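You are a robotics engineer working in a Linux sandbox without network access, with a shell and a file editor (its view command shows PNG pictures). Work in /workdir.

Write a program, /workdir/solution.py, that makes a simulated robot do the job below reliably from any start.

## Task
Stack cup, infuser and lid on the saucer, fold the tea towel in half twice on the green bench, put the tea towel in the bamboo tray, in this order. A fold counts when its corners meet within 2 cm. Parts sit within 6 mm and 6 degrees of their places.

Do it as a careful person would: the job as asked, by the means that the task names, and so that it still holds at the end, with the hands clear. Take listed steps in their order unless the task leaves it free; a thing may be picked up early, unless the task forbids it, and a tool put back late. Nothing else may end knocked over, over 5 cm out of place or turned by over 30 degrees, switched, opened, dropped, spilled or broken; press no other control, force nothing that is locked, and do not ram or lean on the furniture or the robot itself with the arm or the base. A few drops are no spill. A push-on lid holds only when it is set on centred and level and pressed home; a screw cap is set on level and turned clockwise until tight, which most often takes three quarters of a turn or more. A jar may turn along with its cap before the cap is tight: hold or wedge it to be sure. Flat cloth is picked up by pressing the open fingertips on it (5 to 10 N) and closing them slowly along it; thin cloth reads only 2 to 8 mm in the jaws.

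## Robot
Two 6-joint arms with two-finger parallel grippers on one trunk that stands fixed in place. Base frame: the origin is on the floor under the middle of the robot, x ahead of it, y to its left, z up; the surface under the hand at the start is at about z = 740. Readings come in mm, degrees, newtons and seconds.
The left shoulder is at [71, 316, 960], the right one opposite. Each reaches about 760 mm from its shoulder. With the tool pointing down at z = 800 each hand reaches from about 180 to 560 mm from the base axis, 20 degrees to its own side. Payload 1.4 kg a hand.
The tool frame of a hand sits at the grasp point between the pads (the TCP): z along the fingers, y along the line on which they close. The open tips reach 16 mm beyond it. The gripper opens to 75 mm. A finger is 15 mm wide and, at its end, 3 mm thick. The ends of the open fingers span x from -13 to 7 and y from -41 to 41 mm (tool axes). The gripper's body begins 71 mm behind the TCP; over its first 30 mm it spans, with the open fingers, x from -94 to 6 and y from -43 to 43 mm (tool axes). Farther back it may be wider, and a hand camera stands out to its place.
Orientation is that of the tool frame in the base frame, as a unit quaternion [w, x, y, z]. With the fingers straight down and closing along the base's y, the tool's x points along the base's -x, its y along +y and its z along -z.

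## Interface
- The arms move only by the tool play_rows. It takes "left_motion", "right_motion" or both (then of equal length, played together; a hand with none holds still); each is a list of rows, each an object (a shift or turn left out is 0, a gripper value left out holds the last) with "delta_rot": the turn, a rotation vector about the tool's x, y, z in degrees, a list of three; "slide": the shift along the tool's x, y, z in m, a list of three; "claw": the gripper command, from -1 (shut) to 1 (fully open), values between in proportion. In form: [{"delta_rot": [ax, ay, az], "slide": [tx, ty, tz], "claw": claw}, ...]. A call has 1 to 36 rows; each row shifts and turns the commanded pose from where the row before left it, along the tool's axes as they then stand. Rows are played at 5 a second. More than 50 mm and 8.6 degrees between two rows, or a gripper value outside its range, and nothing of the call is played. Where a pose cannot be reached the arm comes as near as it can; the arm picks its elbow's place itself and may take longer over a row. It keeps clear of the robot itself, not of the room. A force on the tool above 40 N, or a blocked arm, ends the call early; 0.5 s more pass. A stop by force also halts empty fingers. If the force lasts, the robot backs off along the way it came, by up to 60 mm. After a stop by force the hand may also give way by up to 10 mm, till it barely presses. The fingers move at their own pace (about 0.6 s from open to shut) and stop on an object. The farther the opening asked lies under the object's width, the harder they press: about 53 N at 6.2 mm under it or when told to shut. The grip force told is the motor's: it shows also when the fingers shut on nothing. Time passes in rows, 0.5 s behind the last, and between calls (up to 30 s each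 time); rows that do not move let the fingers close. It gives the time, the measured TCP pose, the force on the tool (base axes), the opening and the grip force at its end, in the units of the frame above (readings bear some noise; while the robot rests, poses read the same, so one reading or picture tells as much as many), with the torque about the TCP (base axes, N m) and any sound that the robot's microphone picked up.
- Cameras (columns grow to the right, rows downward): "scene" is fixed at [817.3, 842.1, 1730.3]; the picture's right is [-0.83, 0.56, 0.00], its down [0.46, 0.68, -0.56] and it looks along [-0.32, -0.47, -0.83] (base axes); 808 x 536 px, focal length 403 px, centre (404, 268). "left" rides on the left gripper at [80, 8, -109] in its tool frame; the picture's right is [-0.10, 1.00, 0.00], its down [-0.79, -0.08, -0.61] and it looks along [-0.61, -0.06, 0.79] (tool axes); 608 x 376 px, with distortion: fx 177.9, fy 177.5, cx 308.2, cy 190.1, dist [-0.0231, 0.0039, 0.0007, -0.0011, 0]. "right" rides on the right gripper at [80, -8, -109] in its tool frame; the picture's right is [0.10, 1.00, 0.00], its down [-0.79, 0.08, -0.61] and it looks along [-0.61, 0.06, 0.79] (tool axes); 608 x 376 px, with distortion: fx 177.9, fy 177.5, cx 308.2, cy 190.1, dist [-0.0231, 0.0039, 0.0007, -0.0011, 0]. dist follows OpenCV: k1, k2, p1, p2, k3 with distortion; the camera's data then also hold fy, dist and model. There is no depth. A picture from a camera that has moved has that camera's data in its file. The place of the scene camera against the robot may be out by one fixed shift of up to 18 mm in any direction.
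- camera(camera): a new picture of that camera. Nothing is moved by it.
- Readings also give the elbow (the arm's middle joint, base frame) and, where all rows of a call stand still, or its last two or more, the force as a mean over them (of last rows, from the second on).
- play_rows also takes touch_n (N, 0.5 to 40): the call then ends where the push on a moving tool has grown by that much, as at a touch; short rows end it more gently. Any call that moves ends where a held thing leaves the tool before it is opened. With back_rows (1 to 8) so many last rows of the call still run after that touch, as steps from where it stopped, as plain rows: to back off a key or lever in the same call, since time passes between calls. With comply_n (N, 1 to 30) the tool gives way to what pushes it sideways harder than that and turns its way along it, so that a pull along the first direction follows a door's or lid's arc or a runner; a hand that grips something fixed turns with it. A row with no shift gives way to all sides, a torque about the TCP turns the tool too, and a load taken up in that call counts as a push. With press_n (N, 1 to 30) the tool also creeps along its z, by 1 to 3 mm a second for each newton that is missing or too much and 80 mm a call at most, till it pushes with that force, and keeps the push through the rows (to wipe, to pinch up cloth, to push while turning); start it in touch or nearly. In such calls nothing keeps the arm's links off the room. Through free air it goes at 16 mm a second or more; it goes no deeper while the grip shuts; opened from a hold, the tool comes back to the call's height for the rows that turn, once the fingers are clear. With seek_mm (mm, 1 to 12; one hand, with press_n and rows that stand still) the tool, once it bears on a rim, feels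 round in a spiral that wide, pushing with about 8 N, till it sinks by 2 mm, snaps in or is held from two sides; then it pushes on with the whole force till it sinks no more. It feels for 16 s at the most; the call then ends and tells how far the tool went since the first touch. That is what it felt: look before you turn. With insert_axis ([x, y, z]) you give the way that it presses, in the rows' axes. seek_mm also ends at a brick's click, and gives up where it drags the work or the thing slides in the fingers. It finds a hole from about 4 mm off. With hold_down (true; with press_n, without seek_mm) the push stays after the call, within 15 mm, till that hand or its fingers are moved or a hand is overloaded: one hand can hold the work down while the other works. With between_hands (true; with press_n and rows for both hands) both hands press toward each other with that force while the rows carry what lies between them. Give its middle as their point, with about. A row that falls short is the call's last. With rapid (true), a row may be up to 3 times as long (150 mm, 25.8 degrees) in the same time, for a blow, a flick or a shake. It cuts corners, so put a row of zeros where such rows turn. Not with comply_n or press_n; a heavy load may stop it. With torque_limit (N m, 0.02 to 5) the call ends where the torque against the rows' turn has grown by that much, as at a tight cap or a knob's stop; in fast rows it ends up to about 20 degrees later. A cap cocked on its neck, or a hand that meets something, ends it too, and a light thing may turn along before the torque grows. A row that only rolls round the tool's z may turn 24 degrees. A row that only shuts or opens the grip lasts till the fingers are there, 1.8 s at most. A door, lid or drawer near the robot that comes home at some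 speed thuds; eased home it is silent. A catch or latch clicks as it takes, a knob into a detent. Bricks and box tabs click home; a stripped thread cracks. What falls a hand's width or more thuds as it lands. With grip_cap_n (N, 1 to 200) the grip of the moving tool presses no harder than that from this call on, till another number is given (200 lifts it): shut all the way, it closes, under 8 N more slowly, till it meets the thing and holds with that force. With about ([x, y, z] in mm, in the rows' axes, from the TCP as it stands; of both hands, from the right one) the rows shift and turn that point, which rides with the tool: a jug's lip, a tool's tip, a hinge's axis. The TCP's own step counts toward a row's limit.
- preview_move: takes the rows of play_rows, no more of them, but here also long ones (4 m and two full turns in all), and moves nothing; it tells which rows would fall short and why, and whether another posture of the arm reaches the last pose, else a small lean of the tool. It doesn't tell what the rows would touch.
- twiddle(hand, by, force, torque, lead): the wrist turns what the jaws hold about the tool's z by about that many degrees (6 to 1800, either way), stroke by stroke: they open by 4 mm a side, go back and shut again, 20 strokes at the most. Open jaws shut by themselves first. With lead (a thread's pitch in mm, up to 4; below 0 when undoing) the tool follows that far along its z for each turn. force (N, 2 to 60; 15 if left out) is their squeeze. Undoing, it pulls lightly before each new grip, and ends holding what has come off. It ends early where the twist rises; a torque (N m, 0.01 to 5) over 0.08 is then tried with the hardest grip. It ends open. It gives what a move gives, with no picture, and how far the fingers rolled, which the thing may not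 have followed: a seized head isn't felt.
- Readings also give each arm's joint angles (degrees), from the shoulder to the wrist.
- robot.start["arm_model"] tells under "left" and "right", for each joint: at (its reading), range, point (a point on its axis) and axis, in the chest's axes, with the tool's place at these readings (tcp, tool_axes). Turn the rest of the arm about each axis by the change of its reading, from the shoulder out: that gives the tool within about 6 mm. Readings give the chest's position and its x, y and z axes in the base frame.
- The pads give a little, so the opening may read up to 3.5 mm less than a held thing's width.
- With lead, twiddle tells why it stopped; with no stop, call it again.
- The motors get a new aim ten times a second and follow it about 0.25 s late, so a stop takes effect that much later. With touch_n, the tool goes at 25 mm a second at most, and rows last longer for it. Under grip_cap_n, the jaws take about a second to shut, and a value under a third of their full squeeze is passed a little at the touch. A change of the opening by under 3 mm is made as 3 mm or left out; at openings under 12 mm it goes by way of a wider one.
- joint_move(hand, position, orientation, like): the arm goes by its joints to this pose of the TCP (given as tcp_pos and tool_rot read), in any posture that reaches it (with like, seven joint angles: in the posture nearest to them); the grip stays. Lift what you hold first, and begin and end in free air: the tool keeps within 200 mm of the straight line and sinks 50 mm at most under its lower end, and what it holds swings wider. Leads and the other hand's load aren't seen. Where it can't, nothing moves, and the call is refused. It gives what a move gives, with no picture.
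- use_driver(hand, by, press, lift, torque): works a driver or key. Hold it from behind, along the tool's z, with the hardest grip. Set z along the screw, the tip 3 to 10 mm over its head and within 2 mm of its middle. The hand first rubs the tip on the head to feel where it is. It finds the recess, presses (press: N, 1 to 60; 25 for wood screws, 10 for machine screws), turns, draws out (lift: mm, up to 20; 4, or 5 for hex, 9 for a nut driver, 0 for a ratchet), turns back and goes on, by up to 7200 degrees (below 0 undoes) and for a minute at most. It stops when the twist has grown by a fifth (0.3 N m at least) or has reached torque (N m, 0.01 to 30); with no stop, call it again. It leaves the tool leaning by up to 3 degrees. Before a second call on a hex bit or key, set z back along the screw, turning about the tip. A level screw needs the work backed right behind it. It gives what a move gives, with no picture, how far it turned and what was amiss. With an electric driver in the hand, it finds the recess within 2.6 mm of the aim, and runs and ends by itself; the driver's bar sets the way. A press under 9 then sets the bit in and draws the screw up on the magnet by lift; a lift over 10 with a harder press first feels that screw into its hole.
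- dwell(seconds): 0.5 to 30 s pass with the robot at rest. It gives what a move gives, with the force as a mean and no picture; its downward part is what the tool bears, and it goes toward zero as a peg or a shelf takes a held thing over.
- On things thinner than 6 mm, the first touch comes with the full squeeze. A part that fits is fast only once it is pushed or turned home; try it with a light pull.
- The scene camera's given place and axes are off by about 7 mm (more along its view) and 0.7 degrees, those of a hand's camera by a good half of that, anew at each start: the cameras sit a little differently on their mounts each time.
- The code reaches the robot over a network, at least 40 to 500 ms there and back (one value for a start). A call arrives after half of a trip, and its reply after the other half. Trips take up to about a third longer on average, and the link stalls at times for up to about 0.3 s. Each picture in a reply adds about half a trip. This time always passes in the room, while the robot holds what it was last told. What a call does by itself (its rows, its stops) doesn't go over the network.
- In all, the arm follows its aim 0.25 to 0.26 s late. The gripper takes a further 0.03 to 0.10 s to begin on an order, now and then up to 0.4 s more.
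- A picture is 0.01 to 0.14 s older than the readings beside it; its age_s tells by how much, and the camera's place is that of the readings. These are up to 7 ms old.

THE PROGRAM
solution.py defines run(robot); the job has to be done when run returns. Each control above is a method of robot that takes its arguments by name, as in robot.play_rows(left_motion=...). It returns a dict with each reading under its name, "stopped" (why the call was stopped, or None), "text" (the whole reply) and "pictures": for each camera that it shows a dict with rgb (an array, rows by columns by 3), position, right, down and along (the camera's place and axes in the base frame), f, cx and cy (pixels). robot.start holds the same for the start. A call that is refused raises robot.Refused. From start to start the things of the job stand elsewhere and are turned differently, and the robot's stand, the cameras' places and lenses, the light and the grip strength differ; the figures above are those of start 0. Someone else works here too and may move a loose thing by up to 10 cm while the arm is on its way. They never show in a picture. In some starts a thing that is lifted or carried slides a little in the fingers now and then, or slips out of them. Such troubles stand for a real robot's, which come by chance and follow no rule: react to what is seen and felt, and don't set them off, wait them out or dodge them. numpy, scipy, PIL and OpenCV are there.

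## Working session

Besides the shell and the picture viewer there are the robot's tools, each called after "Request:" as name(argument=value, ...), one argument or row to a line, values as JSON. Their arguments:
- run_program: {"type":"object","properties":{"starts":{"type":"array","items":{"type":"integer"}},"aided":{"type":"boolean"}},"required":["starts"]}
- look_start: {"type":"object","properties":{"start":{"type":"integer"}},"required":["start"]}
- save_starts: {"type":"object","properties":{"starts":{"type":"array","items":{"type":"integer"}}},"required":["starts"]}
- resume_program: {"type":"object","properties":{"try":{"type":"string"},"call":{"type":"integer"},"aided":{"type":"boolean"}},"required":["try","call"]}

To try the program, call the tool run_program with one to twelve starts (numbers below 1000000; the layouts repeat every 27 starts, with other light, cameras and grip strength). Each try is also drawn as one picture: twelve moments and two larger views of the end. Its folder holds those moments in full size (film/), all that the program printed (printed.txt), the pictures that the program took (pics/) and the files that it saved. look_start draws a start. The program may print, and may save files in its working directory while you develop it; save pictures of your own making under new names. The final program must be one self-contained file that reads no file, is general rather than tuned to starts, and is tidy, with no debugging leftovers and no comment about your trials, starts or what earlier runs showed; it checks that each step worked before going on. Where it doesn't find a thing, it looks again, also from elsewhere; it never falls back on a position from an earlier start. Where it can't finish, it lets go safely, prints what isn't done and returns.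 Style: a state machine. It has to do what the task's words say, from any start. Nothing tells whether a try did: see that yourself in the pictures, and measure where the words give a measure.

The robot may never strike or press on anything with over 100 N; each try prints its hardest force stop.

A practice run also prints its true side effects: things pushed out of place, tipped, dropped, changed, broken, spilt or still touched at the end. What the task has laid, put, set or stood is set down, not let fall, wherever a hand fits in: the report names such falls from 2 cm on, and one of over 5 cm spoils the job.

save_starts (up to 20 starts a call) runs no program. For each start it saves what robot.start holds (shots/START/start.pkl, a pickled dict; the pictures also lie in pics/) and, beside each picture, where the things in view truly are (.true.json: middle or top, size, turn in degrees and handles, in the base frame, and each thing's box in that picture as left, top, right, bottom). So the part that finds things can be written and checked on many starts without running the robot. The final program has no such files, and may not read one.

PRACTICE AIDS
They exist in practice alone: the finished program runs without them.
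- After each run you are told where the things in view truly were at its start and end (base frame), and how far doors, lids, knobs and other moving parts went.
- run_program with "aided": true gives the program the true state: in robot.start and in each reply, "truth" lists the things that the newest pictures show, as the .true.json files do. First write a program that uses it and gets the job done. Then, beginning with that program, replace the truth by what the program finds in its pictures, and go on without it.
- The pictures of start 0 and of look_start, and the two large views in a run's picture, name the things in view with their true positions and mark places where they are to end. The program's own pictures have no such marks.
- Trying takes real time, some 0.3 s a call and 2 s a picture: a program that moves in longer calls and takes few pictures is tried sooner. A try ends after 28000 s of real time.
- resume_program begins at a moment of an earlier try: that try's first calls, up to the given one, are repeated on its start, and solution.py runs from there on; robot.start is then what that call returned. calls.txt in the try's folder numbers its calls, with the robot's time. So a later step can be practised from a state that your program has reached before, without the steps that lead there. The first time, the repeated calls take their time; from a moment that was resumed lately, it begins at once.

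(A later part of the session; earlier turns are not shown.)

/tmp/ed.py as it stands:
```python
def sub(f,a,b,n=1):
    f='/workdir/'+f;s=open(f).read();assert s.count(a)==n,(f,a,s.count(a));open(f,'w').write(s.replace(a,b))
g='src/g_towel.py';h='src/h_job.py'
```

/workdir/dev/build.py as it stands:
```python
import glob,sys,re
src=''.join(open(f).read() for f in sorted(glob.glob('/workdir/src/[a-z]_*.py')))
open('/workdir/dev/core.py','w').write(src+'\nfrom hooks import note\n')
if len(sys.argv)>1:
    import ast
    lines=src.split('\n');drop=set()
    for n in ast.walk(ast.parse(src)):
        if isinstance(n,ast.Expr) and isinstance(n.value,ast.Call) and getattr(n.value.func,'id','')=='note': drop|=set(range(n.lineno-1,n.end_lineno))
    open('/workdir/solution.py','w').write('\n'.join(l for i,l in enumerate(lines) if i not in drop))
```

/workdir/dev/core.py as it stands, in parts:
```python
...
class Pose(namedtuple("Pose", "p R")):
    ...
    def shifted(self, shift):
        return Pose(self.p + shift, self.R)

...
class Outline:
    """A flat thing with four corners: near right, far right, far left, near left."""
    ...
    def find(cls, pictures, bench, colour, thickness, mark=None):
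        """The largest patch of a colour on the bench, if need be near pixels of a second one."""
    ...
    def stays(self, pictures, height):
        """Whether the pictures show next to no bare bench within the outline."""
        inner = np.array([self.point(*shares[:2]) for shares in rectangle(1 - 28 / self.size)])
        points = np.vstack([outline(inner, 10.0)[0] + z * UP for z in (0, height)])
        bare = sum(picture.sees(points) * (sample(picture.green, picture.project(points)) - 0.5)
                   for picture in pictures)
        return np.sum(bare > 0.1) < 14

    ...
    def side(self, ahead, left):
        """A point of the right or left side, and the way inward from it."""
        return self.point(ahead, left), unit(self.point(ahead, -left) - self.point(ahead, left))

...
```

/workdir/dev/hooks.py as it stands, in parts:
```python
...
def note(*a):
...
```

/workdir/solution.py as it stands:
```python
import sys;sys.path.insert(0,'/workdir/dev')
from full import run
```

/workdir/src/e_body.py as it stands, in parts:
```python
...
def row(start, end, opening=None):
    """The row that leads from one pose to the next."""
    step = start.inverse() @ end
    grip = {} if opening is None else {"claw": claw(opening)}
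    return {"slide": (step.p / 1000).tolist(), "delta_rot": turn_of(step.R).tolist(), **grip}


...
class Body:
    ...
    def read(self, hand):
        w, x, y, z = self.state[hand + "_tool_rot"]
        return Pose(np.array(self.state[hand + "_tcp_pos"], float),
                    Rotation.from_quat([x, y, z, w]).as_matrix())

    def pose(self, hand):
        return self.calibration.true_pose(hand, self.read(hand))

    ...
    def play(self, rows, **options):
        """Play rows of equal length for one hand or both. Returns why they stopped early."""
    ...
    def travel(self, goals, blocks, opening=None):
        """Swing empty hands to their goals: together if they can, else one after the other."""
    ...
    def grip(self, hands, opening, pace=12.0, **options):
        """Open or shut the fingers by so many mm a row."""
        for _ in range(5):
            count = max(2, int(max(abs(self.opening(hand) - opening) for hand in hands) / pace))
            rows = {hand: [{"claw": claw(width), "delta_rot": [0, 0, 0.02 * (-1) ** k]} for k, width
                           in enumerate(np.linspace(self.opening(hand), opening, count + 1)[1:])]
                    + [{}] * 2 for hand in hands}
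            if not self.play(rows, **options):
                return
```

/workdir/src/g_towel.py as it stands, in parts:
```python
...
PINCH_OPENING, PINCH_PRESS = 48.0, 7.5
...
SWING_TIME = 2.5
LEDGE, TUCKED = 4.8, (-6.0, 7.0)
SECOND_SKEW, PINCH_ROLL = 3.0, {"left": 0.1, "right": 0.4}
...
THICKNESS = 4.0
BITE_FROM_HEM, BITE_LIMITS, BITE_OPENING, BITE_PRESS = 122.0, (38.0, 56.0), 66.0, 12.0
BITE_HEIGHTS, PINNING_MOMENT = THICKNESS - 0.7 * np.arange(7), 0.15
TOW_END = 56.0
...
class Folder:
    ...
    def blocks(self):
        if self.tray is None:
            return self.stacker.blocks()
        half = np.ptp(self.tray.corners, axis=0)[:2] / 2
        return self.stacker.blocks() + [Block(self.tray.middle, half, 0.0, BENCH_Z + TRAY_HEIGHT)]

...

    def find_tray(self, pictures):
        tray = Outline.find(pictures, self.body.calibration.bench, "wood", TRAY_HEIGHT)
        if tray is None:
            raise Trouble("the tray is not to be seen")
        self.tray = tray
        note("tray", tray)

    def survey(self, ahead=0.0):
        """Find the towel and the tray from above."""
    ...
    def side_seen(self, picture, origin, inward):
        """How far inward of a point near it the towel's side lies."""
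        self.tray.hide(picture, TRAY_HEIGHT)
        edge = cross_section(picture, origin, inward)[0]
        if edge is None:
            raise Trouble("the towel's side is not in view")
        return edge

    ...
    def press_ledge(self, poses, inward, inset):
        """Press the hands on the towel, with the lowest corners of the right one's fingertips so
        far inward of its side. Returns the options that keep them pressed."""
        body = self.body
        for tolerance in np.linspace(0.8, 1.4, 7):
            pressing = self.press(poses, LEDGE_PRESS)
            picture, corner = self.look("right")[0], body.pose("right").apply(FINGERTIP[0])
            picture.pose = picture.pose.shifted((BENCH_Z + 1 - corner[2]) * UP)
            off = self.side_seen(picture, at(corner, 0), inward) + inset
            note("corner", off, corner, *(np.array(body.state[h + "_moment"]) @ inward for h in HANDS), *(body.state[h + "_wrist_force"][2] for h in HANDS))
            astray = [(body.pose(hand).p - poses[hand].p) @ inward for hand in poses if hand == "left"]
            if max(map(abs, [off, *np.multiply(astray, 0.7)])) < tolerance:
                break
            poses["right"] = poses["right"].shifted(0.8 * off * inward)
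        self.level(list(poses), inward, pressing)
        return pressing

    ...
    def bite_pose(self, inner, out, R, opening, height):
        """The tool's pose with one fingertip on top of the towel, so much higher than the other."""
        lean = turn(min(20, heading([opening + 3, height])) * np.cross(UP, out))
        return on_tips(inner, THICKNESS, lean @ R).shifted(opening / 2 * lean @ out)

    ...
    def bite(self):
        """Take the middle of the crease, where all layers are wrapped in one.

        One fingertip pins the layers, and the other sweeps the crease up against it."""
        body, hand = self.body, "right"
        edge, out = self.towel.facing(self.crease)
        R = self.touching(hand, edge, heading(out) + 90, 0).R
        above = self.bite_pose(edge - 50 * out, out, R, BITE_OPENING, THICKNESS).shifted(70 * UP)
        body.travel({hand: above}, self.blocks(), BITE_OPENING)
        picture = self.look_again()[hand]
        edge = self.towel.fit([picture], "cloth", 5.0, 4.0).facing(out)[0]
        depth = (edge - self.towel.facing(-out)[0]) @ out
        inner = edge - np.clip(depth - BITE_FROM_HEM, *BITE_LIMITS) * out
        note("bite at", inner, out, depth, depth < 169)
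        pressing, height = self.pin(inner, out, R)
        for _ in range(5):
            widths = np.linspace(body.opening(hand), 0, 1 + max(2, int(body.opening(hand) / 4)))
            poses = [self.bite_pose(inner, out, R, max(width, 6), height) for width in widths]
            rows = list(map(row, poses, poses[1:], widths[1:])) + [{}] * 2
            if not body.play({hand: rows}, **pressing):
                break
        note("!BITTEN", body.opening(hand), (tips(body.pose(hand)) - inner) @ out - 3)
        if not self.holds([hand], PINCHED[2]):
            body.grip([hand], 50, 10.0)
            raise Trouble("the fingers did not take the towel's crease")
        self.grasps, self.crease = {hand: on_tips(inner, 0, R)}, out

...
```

```bash
cd /workdir; cat /tmp/lp.py; for r in 155 156 157 158; do python3 /tmp/lp.py $r; done 2>&1 | cut -c1-220
```

```text
import sys,glob,re,numpy as np
rows=[]
for d in sorted(sum([glob.glob(f'/workdir/runs/{r}_start*') for r in sys.argv[1:]],[])):
    try: L=open(d+'/notes.txt').read().split('\n')
    except: continue
    cur=None
    for l in L:
        t=l.split()
        if len(t)<3: continue
        if t[2]=='towel': yaw=float(t[5])
        if t[2]=='side' and t[3]=='left': cur={'d':d.split('/')[-1].replace('_start','_'),'side':float(t[4]),'yaw':yaw,'n':0}
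        if cur is None: continue
        if t[2]=='pressed' and len(t)>4:
            a=np.radians(cur['yaw']);v=np.array(eval(t[3]));cur['in']=round(float(v@[np.sin(a),-np.cos(a),0]),1);cur['dz']=v[2];cur['n']+=1
        if t[2]=='corner' and len(t)>8: cur['M']=t[5];cur['F']=t[7]
        if t[2]=='PINCHED': cur['w']=eval(t[3]);cur['drawn']=t[5];rows.append(cur)
        if t[2]=='hang': cur['hang']=eval(t[3])
        if t[2]=='!FOUND':
            g=re.search(r'GAP (\S+) (\S+)',l);cur['gap']=g[1] if g else '-';cur['C']=g[2] if g else '';cur['dep']=t[7];cur=None
for r in sorted(rows,key=lambda r:r.get('in',0)): print(r['d'].ljust(7),'in',r.get('in'),'dz',r.get('dz'),'side',r['side'],'n',r['n'],'M',r.get('M'),'w',r['w'],r.get('hang'),'dr',r['drawn'],'gap',r.get('gap'),r.get('dep'))
155_300 in -1.1 dz -0.3 side -4.41 n 3 M 0.23 w [3.3, 2.8] [3.3, 2.8] dr 32.28 gap 15.3 d[161,151]
155_302 in -0.6 dz 0.0 side -4.29 n 1 M 0.30 w [4.0, 3.2] [3.6, 3.2] dr 30.52 gap 14.7 d[161,150]
155_306 in -0.5 dz 0.3 side -4.88 n 2 M -0.35 w [4.1, 4.9] [3.5, 4.6] dr 30.43 gap 12.7 d[162,156]
155_303 in -0.1 dz -0.0 side -3.76 n 1 M 0.11 w [4.1, 4.6] [3.6, 4.5] dr 31.93 gap 16.2 d[162,153]
155_305 in 0.2 dz 0.0 side -4.41 n 1 M 0.13 w [5.0, 4.9] [2.7, 4.8] dr 31.64 gap 18.9 d[162,155]
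155_307 in 0.2 dz 0.3 side -4.35 n 6 M 0.10 w [4.5, 4.5] [3.9, 4.3] dr 29.35 gap 15.0 d[159,152]
155_309 in 0.2 dz -1.3 side -3.79 n 1 M -0.13 w [3.5, 4.8] [3.4, 4.6] dr 31.84 gap 16.7 d[163,158]
155_308 in 0.3 dz -0.6 side -4.18 n 1 M 0.05 w [3.5, 3.5] [3.5, 3.1] dr 31.50 gap 17.3 d[159,158]
155_311 in 0.3 dz 0.0 side -4.45 n 3 M 0.19 w [3.6, 4.4] [3.4, 4.4] dr 32.55 gap 16.2 d[161,153]
155_301 in 0.4 dz -1.5 side -5.16 n 1 M 0.25 w [0.6, 4.2] None dr 18.04 gap - d[304,314]
155_304 in 0.7 dz 0.5 side -4.13 n 1 M 0.12 w [4.2, 4.4] [3.7, 4.2] dr 34.32 gap 17.8 d[161,155]
155_310 in 0.7 dz 0.6 side -5.14 n 1 M 0.18 w [4.2, 4.7] [3.4, 4.4] dr 32.20 gap 16.7 d[161,154]
155_301 in 1.5 dz -1.4 side -5.48 n 1 M 0.23 w [3.4, 2.9] [3.2, 2.8] dr 28.24 gap 18.1 d[160,154]
156_322 in -1.4 dz 0.0 side -4.03 n 2 M 0.08 w [4.2, 4.5] [3.6, 4.2] dr 30.44 gap 15.3 d[156,153]
156_315 in -1.0 dz 0.5 side -4.86 n 1 M 0.05 w [3.8, 5.3] [3.4, 4.9] dr 31.13 gap 14.5 d[163,155]
156_313 in -0.7 dz -0.6 side -4.79 n 3 M 0.26 w [2.8, 3.4] [2.8, 3.2] dr 32.39 gap 16.8 d[160,151]
156_323 in -0.6 dz -1.5 side -4.35 n 3 M 0.10 w [3.8, 4.5] [3.8, 4.5] dr 31.16 gap 14.5 d[162,157]
156_317 in -0.5 dz -0.7 side -4.23 n 2 M -0.08 w [4.0, 4.0] [3.7, 4.0] dr 31.86 gap 16.7 d[164,160]
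156_312 in -0.2 dz -0.6 side 0.3 n 3 M 0.35 w [3.7, 4.4] [3.3, 4.1] dr 29.20 gap 13.2 d[162,157]
156_314 in -0.1 dz -0.1 side -4.42 n 5 M -0.12 w [4.1, 4.6] [3.5, 4.3] dr 29.32 gap 15.2 d[159,152]
156_316 in -0.1 dz 0.3 side -3.99 n 1 M -0.02 w [4.2, 3.2] [3.8, 2.9] dr 31.93 gap 17.1 d[162,156]
156_321 in -0.1 dz -0.4 side -4.55 n 2 M 0.31 w [0.0, 3.0] None dr 16.64 gap - d[307,314]
156_321 in 0.1 dz 0.4 side -4.51 n 1 M -0.07 w [4.4, 4.1] [4.1, 4.1] dr 29.92 gap 24.1 d[166,158]
156_318 in 0.2 dz -1.0 side -4.78 n 2 M 0.16 w [3.4, 3.4] [3.0, 3.4] dr 30.48 gap 16.7 d[158,154]
156_319 in 0.2 dz -1.3 side -9.49 n 2 M 0.28 w [3.8, 4.1] [3.5, 4.1] dr 28.23 gap 18.0 d[163,154]
156_320 in 2.8 dz -0.1 side -4.98 n 1 M 0.35 w [4.5, 4.5] [1.8, 4.5] dr 24.79 gap 26.6 d[158,164]
157_335 in -0.9 dz -1.5 side -4.4 n 7 M 0.08 w [3.1, 3.2] [3.1, 3.1] dr 27.25 gap 15.3 d[161,161]
157_331 in -0.6 dz 0.1 side -4.37 n 6 M -0.19 w [3.5, 3.5] [3.5, 3.5] dr 31.05 gap 15.2 d[159,154]
157_325 in -0.3 dz 0.0 side -4.19 n 5 M -0.09 w [3.6, 3.6] [3.6, 3.0] dr 30.37 gap 13.1 d[159,153]
157_324 in -0.2 dz -0.5 side -4.67 n 1 M -0.04 w [4.1, 3.3] [3.7, 3.3] dr 30.93 gap 14.7 d[158,151]
157_333 in -0.2 dz -0.2 side -3.75 n 3 M -0.04 w [3.6, 3.4] [3.4, 2.9] dr 29.72 gap 15.4 d[159,156]
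157_328 in 0.1 dz -0.1 side -5.41 n 3 M 0.36 w [2.7, 5.9] [2.3, 5.9] dr 27.76 gap 20.3 d[161,157]
157_334 in 0.1 dz 0.2 side -4.45 n 5 M 0.22 w [2.7, 5.7] [2.4, 5.4] dr 31.31 gap 16.4 d[163,155]
157_327 in 0.3 dz 0.2 side -4.42 n 1 M 0.21 w [4.2, 5.0] [3.6, 4.8] dr 31.07 gap 14.5 d[162,152]
157_329 in 0.4 dz -0.9 side -4.51 n 4 M 0.06 w [3.4, 4.3] [3.4, 4.3] dr 31.31 gap 16.6 d[158,153]
157_330 in 0.4 dz 0.7 side -4.21 n 3 M 0.05 w [3.8, 4.8] [3.8, 4.6] dr 26.95 gap 12.4 d[161,156]
157_326 in 0.6 dz -0.4 side -4.23 n 1 M -0.01 w [3.6, 3.4] [3.4, 3.3] dr 31.14 gap 16.5 d[159,154]
157_332 in 0.9 dz 0.6 side -4.98 n 1 M -0.01 w [2.7, 3.4] [2.7, 3.4] dr 30.38 gap 16.6 d[161,155]
158_339 in -1.1 dz -1.6 side -4.51 n 5 M 0.31 w [3.4, 3.6] [3.4, 3.4] dr 29.88 gap 17.1 d[163,160]
158_343 in -1.1 dz 0.2 side -4.03 n 4 M 0.10 w [3.8, 3.5] [3.5, 3.5] dr 29.48 gap 13.2 d[158,154]
158_345 in -0.8 dz -1.4 side -4.49 n 3 M -0.03 w [4.2, 3.5] [4.1, 3.4] dr 30.32 gap 17.1 d[158,153]
158_344 in -0.7 dz -0.3 side -4.27 n 7 M -0.08 w [4.0, 3.2] [3.6, 3.0] dr 31.93 gap 14.2 d[160,154]
158_338 in -0.4 dz -1.2 side -4.24 n 1 M -0.19 w [4.0, 4.8] [3.6, 4.8] dr 30.40 gap 14.7 d[160,153]
158_341 in -0.3 dz -0.6 side -4.51 n 3 M -0.20 w [3.4, 3.4] [3.4, 3.4] dr 29.59 gap 17.3 d[159,159]
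158_340 in -0.1 dz 1.0 side -4.21 n 3 M 0.12 w [4.1, 3.8] [3.8, 3.5] dr 30.54 gap 14.2 d[159,151]
158_346 in 0.3 dz -0.0 side -5.26 n 1 M -0.09 w [2.6, 5.0] [2.0, 5.0] dr 28.78 gap 22.2 d[161,162]
158_336 in 0.5 dz -1.6 side -4.1 n 2 M 0.12 w [3.9, 3.5] [3.8, 3.4] dr 30.48 gap 13.8 d[163,158]
158_337 in 0.6 dz -0.8 side -4.57 n 1 M 0.06 w [3.6, 3.6] [3.6, 3.2] dr 30.40 gap 16.6 d[161,155]
158_342 in 0.6 dz -1.5 side -4.59 n 1 M 0.34 w [3.8, 4.5] [3.5, 4.5] dr 30.35 gap 11.7 d[164,158]
158_347 in 3.6 dz -1.4 side -7.95 n 7 M 0.20 w [1.5, 2.5] None dr 15.47 gap - d[312,311]
158_347 in 7.9 dz -0.4 side -6.19 n 7 M 0.13 w [2.3, 2.7] None dr 16.45 gap - d[317,302]
```

```bash
cd /workdir; cp -r src dev/bak/src_158; cat > /tmp/e1.py <<'E'
exec(open('/tmp/ed.py').read())
sub('src/g_towel.py','LEDGE, TUCKED = 4.8, (-6.0, 7.0)','LEDGE, TUCKED = 4.8, (-4.3, 7.0)')
sub('src/g_towel.py','''        """Press the hands on the towel, with the lowest corners of the right one's fingertips so
        far inward of its side. Returns the options that keep them pressed."""
        body = self.body
''','''        """Press the hands on the towel, with the lowest corners of the right one's fingertips so
        far inward of its side, and correct their poses by where they land.

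        Returns the options that keep them pressed."""
        body, wished = self.body, dict(poses)
''')
sub('src/g_towel.py','''            off = self.side_seen(picture, at(corner, 0), inward) + inset
            note("corner", off,''','''            offs = {hand: 0.7 * (wished[hand].p - body.pose(hand).p) @ inward for hand in poses}
            offs["right"] = self.side_seen(picture, at(corner, 0), inward) + inset
            note("corner", offs["right"],''')
sub('src/g_towel.py','''            astray = [(body.pose(hand).p - poses[hand].p) @ inward for hand in poses if hand == "left"]
            if max(map(abs, [off, *np.multiply(astray, 0.7)])) < tolerance:
                break
            poses["right"] = poses["right"].shifted(0.8 * off * inward)
''','''            if max(map(abs, offs.values())) < tolerance:
                break
            for hand, off in offs.items():
                poses[hand] = poses[hand].shifted(0.8 * off * inward)
''')
sub('src/g_towel.py','''    def find_tray(self, pictures):
        tray = Outline.find(pictures, self.body.calibration.bench, "wood", TRAY_HEIGHT)
        if tray is None:
''','''    def find_tray(self, pictures):
        """Find the tray. Where the towel hides a part of it, make sure that it has stayed."""
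        tray = Outline.find(pictures, self.body.calibration.bench, "wood", TRAY_HEIGHT)
        hidden = self.tray is not None and (tray is None or min(tray.size - self.tray.size) < -25)
        if hidden and self.tray.stays(pictures, TRAY_HEIGHT):
            return
        if tray is None:
''')
sub('src/e_body.py','''        """Open or shut the fingers by so many mm a row."""''','''        """Open or shut the fingers by so many mm a row; after a stop by force, without pressing."""''')
sub('src/e_body.py','''            if not self.play(rows, **options):
                return
''','''            stopped = self.play(rows, **options)
            if not stopped:
                return
            if "left the tool" not in stopped:
                options = {}
''')
sub('src/g_towel.py','''        above = self.bite_pose(edge - 50 * out, out, R, BITE_OPENING, THICKNESS).shifted(70 * UP)
        body.travel({hand: above}, self.blocks(), BITE_OPENING)
''','''        pose = self.bite_pose(edge - BITE_DEPTH * out, out, R, BITE_OPENING, THICKNESS)
        body.travel({hand: pose.shifted(70 * UP)}, self.blocks(), BITE_OPENING)
''')
sub('src/g_towel.py','''BITE_FROM_HEM, BITE_LIMITS, BITE_OPENING, BITE_PRESS = 122.0, (38.0, 56.0), 66.0, 12.0
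''','''# The pinning fingertip stands so far from the hems, within limits of its distance from the crease.
BITE_FROM_HEM, BITE_DEPTH, BITE_LIMITS = 122.0, 50.0, (38.0, 56.0)
BITE_OPENING, BITE_PRESS = 66.0, 12.0
''')
sub('src/g_towel.py','''            body.grip([hand], 50, 10.0)''','''            body.grip([hand], PINCH_OPENING, 10.0)''')
E
python3 /tmp/e1.py; cat src/f_stack.py
```

```text
# ---------------------------------------------------------------------------- stacking

Grip = namedtuple("Grip", "radius depth opening release widths")
GRIPS = {CUP: Grip(34.0, 22.0, 30.0, 17.0, (0.8, 11.0)),
         INFUSER: Grip(0.0, 9.0, 67.0, 11.0, (51.0, 66.0)),
         LID: Grip(0.0, 14.5, 45.0, 19.0, (10.0, 20.0))}
# How far a part can be set off the middle of the one under it, and may sit off the saucer's.
PLAY = {CUP: 2.0, INFUSER: 1.8, LID: 0.8}
ALLOWED = {CUP: 3.5, INFUSER: 4.0, LID: 5.2}
FINGERTIP = np.array([[7.0, 0, TIP], [-8.0, 0, TIP]])
HOVER = 60.0
BORNE_OUT = 0.5
SWINGS = (0, 15, -15, 30, -30, 50, -50, 70, -70, 90, -90)


def grip_pose(part, yaw, tilt, side):
    """The tool's pose on a part that stands at the origin: on its middle, or on its rim."""
    grip, R = GRIPS[part], pointing_down(yaw, tilt)
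    lowest = (FINGERTIP @ R.T)[:, 2].min()
    middle = R @ [-1.5 - 0.15 * grip.depth, 0, TIP - 0.5 * grip.depth]
    return Pose(np.r_[side * grip.radius * R[:2, 1] - middle[:2],
                      part.height - grip.depth - lowest], R)


class Stacker:
    """Finds the parts of the tea set and sets them on each other with the left hand."""

    hand = "left"

    def __init__(self, body):
        self.body = body
        self.where = {}
        self.handle = 0.0
        self.stacked = 1
        self.off_centre = np.zeros(3)
        self.held = self.taken_at = None

    @property
    def part(self):
        return STACK[self.stacked]

    @property
    def base(self):
        return STACK[self.stacked - 1]

    def blocks(self, *but):
        """The parts as things to keep clear of."""
        blocks = [Block(pose.p, 0.0, part.radius, pose.p[2] + part.height)
                  for part, pose in self.where.items() if part not in but]
        if CUP in self.where and CUP not in but:
            cup = self.where[CUP].p
            blocks.append(Block(cup + 50 * towards(self.handle), 0.0, 17.0, cup[2] + 62))
        return blocks

    def find_all(self, pictures):
        """Find the stack so far and the loose parts."""
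        plan = Plan(self.body.calibration.bench.p, BENCH_HALF - 15, 5.0)
        places = plan.xy.reshape(-1, 2)
        for part in (SAUCER, CUP, LID, INFUSER):
            if part in STACK[1:self.stacked]:
                pose = upright(at(self.where[SAUCER].p, part.seat))
            else:
                pose, likeness = part.search(pictures, places)
                if likeness > 0.35:
                    pose = part.fit(pictures, pose, 8, 1, 0.1)[0]
                elif part is self.part and self.taken_at is not None:
                    pose = upright(at(self.where[SAUCER].p, part.seat))
                else:
                    raise Trouble(f"the {part.name} is not to be seen")
                places = places[norm(places - pose.p[:2]) > part.radius + 20]
            self.where[part] = pose
            part.hide(pictures, pose)
            if part is CUP and self.stacked == 1:
                self.handle = find_handle(pictures, pose)

    def measure(self, part, picture, sideways, upward, tilt=1.0):
        """Fit a standing part near where it was, past the others. Returns the pose found."""
        was, eye = self.where[part], picture.pose.p
        for other, pose in self.where.items():
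            aside = norm(pose.p[:2] - was.p[:2]) > 25
            if norm(pose.p - eye) < norm(was.p - eye) if aside else other.seat > part.seat:
                other.hide([picture], pose)
        pose, share = part.fit([picture], was, sideways, upward, tilt)
        note("measure", part.name, share, pose.p - was.p, slant(pose))
        if share < BORNE_OUT:
            raise Trouble(f"the {part.name} is not where it was")
        self.where[part] = upright(pose.p)
        return pose

    def strain(self, tool, rise, opening):
        """How awkward it is to take a pose and to rise from it; infinite where it can't be done."""
        poses = [tool, tool.shifted(rise * UP)]
        if not all(in_reach(self.hand, pose, 3.0) for pose in poses):
            return np.inf
        others = self.blocks(self.part, *STACK[:self.stacked])
        room = min(room_for(self.hand, tool, opening, others) + 4, room_for(
            self.hand, tool, opening, self.blocks(self.part) + [BENCH_BLOCK], fingers=False))
        if room < 5:
            return np.inf
        beyond = max(inverse(self.hand, pose)[1] for pose in poses)
        q = inverse(self.hand, tool)[0]
        return 2 * max(0, 30 - room) + max(0, beyond + 35) + 0.1 * (abs(q[4] - 90) + abs(q[5]))

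    def ways_to_seat(self, held):
        """Poses of the part in its seat, turned so that the hand gets there; the best first."""
        seat = self.where[self.base].p + (self.part.seat - self.base.seat) * UP
        yaw = bearing(self.hand, seat) - heading(held.inverse().R[:, 1]) + 90
        poses = [Pose(seat, rot_z(yaw + more)) for more in SWINGS]
        ways = [(self.strain(pose @ held.inverse(), self.part.entry + 30, GRIPS[self.part].opening),
                 pose) for pose in poses]
        return sorted(ways, key=lambda way: way[0])

    def choose_grip(self):
        """The tool's pose on the part with which both taking it and seating it come easiest."""
        part, foot = self.part, self.where[self.part]
        choices = []
        for tilt in range(0, 67, 3):
            for side in (1, -1) if part is CUP else (0,):
                seating = self.ways_to_seat(grip_pose(part, 0, tilt, side).inverse())[0][0]
                for more in SWINGS if np.isfinite(seating) else ():
                    yaw = bearing(self.hand, foot.p) + more
                    if part is not CUP or abs(wrap(yaw + 90 * side - self.handle)) > 65:
                        grip = grip_pose(part, yaw, tilt, side)
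                        taking = self.strain(foot @ grip, HOVER, GRIPS[part].opening)
                        choices.append((taking + seating + 0.6 * tilt, grip))
        choices.sort(key=lambda choice: choice[0])
        for strain, grip in choices[:12]:
            tool = foot @ grip
            path = swing(self.hand, self.body.pose(self.hand), tool.shifted(HOVER * UP), 20, 8)
            if np.isfinite(strain) and self.body.can({self.hand: path + [tool]}):
                note("grip", part.name, strain)
                return grip
        raise Trouble(f"the {part.name} is out of reach")

    def take(self):
        """Grip the next part and lift it a little."""
        body, hand, part = self.body, self.hand, self.part
        grip, tool = GRIPS[part], self.choose_grip()

        def over(height):
            return (self.where[part] @ tool).shifted(height * UP)

        body.travel({hand: over(HOVER)}, self.blocks(), grip.opening)
        self.measure(part, body.look(hand), 18, 5)
        body.lead({hand: [over(grip.depth + 10)]}, speed=80)
        self.measure(part, body.look(hand), 6, 3)
        body.settle({hand: over(grip.depth + 5)})
        body.lead({hand: [over(2)]}, speed=40)
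        self.measure(part, body.look(hand), 4, 3)
        body.settle({hand: over(0)}, 1.0, 3)
        note("at grip", body.pose(hand).p - over(0).p)
        body.grip([hand], 0, 6.0)
        self.taken_at = self.where[part]
        self.held = body.pose(hand).inverse() @ self.taken_at
        note("closed", body.opening(hand), body.pose(hand).p - over(0).p)
        self.check_grip()
        stacked = norm(self.taken_at.p[:2] - self.where[self.base].p[:2]) < 25
        body.lead({hand: [body.pose(hand).shifted((25 + stacked * part.entry) * UP)]}, speed=60)
        self.see_held()

    @property
    def holds(self):
        low, high = GRIPS[self.part].widths
        return low < self.body.opening(self.hand) < high

    def check_grip(self):
        if not self.holds:
            raise Trouble(f"the {self.part.name} is not in the grip")

    def see_held(self):
        """Measure how the part sits in the hand, in which it may have slid or swung."""
        self.check_grip()
        picture = self.body.look(self.hand)
        tool, pad = self.body.pose(self.hand), upright([0, 0, TIP - 6])
        fits = []
        for angle in (0, 4, -4, 8, -8, 14, -14):
            swung = tool @ Pose(pad.p, rot_y(angle)) @ pad.inverse() @ self.held
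            pose, share = self.part.fit([picture], swung, 5, 8, 4)
            fits.append((share - 0.004 * abs(angle), pose))
        share, pose = max(fits, key=lambda fit: fit[0])
        note("held", self.part.name, share, (tool @ self.held).twist_to(pose), slant(pose))
        if share < 0.8 * BORNE_OUT:
            raise Trouble(f"the {self.part.name} has shifted in the grip")
        self.held, self.where[self.part] = tool.inverse() @ pose, pose
        return picture

    def carrying(self, goal, height):
        """The part's poses on its way to a goal: level at this height, then up beside the goal."""
        start = self.body.pose(self.hand) @ self.held
        way = goal.p[:2] - start.p[:2]
        share = np.clip(1 - (self.part.radius + SAUCER.radius) / (norm(way) + 1e-6), 0, 1)
        beside, top = start.p[:2] + share * way, max(height, goal.p[2] - BENCH_Z)
        low = [at(start.p, height), at(beside, height)] if share else []
        corners = np.array([start.p, *low, at(beside, top), at(goal.p, top), goal.p])
        along = np.r_[0, np.cumsum(norm(np.diff(corners, axis=0)) + 1e-3)]
        marks = np.unique(np.r_[along, np.linspace(0, along[-1], 14)])[1:]
        spin = start.twist_to(goal)[3:]
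        return [Pose(np.array([np.interp(mark, along, column) for column in corners.T]),
                     turn(spin * mark / along[-1]) @ start.R) for mark in marks]

    def carry(self, goals):
        """Bring the part to the first of these poses it can reach, no higher than it has to."""
        hand, part, others = self.hand, self.part, self.blocks(self.part)
        skirt = rings((65 if part is CUP else part.radius, 0), (0, 0), step=6)
        for goal in goals:
            for height in (25, 45, 75, 95, 115):
                feet = self.carrying(goal, height)
                path = [foot @ self.held.inverse() for foot in feet]
                load = np.vstack([np.c_[foot.apply(skirt), np.zeros(len(skirt))] for foot in feet])
                if (all(block.gaps(load).min() > 7 for block in others)
                        and all(in_reach(hand, pose, 0.0) for pose in path)
                        and min(room_for(hand, pose, self.body.opening(hand), others)
                                for pose in path) > 5 and self.body.can({hand: path})):
                    note("carry", height)
                    self.body.lead({hand: path}, speed=130, spin=30)
                    return goal
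        raise Trouble(f"no free way for the {part.name}")

    def seat(self):
        """Carry the held part to the stack, line it up, lower it and let go."""
        body, hand, part, base = self.body, self.hand, self.part, self.base
        ways = [pose.shifted((part.entry + 22) * UP)
                for strain, pose in self.ways_to_seat(self.held)[:5] if np.isfinite(strain)]
        turned = self.carry(ways).R
        aim = -unit(self.off_centre) * min(norm(self.off_centre), PLAY[part])

        def over(height):
            foot = self.where[base].p + aim + (part.seat - base.seat + height) * UP
            return Pose(foot, turned) @ self.held.inverse()

        self.measure(base, self.see_held(), 12, 4)
        for _ in range(4):
            body.lead({hand: [over(part.entry + 5)]}, speed=50)
            body.settle({hand: over(part.entry + 5)}, 1.0, 2)
            self.measure(base, self.see_held(), 4, 2)
            off = over(part.entry + 5).p - body.pose(hand).p
            note("off", off)
            if norm(off[:2]) < 1.2:
                break
        for height in (*np.linspace(part.entry, 1, 2 + int(part.entry / 20)), -2.5):
            body.move({hand: [over(height)]}, speed=30)
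            note("down", body.pose(hand).p - over(0).p, body.state[hand + "_wrist_force"])
        self.see_held()
        note("before release", self.where[part].p - self.where[base].p)
        self.let_go()
        self.stacked += 1

    def let_go(self):
        """Open the fingers and draw them up and clear."""
        body, hand, part = self.body, self.hand, self.part
        foot = body.pose(hand) @ self.held
        self.where[part], self.held = upright(foot.p), None
        if part is CUP:
            self.handle += heading(foot.R[:, 0])
        body.grip([hand], body.opening(hand) + GRIPS[part].release, 5.0)
        body.step({hand: 50 * UP}, 60)

    def put_back(self):
        """Set the held part down where it was taken, or else where it is, and let go."""
        body, hand = self.body, self.hand
        if self.holds and (body.pose(hand) @ self.held).p[2] > self.taken_at.p[2] + 10:
            try:
                self.carry([self.taken_at.shifted(22 * UP)])
            except Trouble as trouble:
                print(trouble)
            drop = (body.pose(hand) @ self.held).p[2] - BENCH_Z + 3
            body.move({hand: [body.pose(hand).shifted(-drop * UP)]}, speed=25, touch_n=8)
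        self.let_go()

    def sits_well(self):
        """Whether the topmost part sits level, centred and fully down."""
        part, picture = self.base, self.body.look(self.hand)
        pose = self.measure(part, picture, 8, 6, 6)
        off = pose.p - self.measure(SAUCER, picture, 8, 4).p - part.seat * UP
        note("SEATED", part.name, off, slant(pose))
        self.off_centre = off * [1, 1, 0]
        return norm(off[:2]) < ALLOWED[part] and off[2] < 3.5 and slant(pose) < 4.5
```

```bash
cd /workdir; python3 dev/build.py x; awk 'length>100{print FILENAME": "FNR": "length}' solution.py; python3 -c "import ast;ast.parse(open('solution.py').read())"; python3 -c "import solution"; grep -n "note\b" solution.py; wc -l solution.py; head -40 solution.py
```

```text
2089 solution.py
"""Stack a tea set on its saucer, fold a tea towel twice and lay it in the tray.

All lengths are in mm and all angles in degrees. The arms' readings are off by some degrees,
so every picture also refines a model of those errors against the edges of the bench, and all
planning is done in the corrected frame.
"""
from collections import Counter, namedtuple
from itertools import product

import cv2
import numpy as np
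from scipy.ndimage import gaussian_filter1d, uniform_filter1d
from scipy.spatial.transform import Rotation

HANDS = ("left", "right")
UP = np.array([0.0, 0.0, 1.0])
BENCH_Z = 740.0
BENCH_HALF = np.array([350.0, 600.0])


# ---------------------------------------------------------------------------- geometry

def rot_x(angle):
    c, s = np.cos(np.radians(angle)), np.sin(np.radians(angle))
    return np.array([[1, 0, 0], [0, c, -s], [0, s, c]])


def rot_y(angle):
    c, s = np.cos(np.radians(angle)), np.sin(np.radians(angle))
    return np.array([[c, 0, s], [0, 1, 0], [-s, 0, c]])


def rot_z(angle):
    c, s = np.cos(np.radians(angle)), np.sin(np.radians(angle))
    return np.array([[c, -s, 0], [s, c, 0], [0, 0, 1]])


def turn(vector):
    """Rotation matrix of a rotation vector."""
    return cv2.Rodrigues(np.radians(np.asarray(vector, float)))[0]
```

```bash
cd /workdir; cp solution.py dev/bak/solution_159.py; cp -r src dev/bak/src_159
```

```text
(no output)
```

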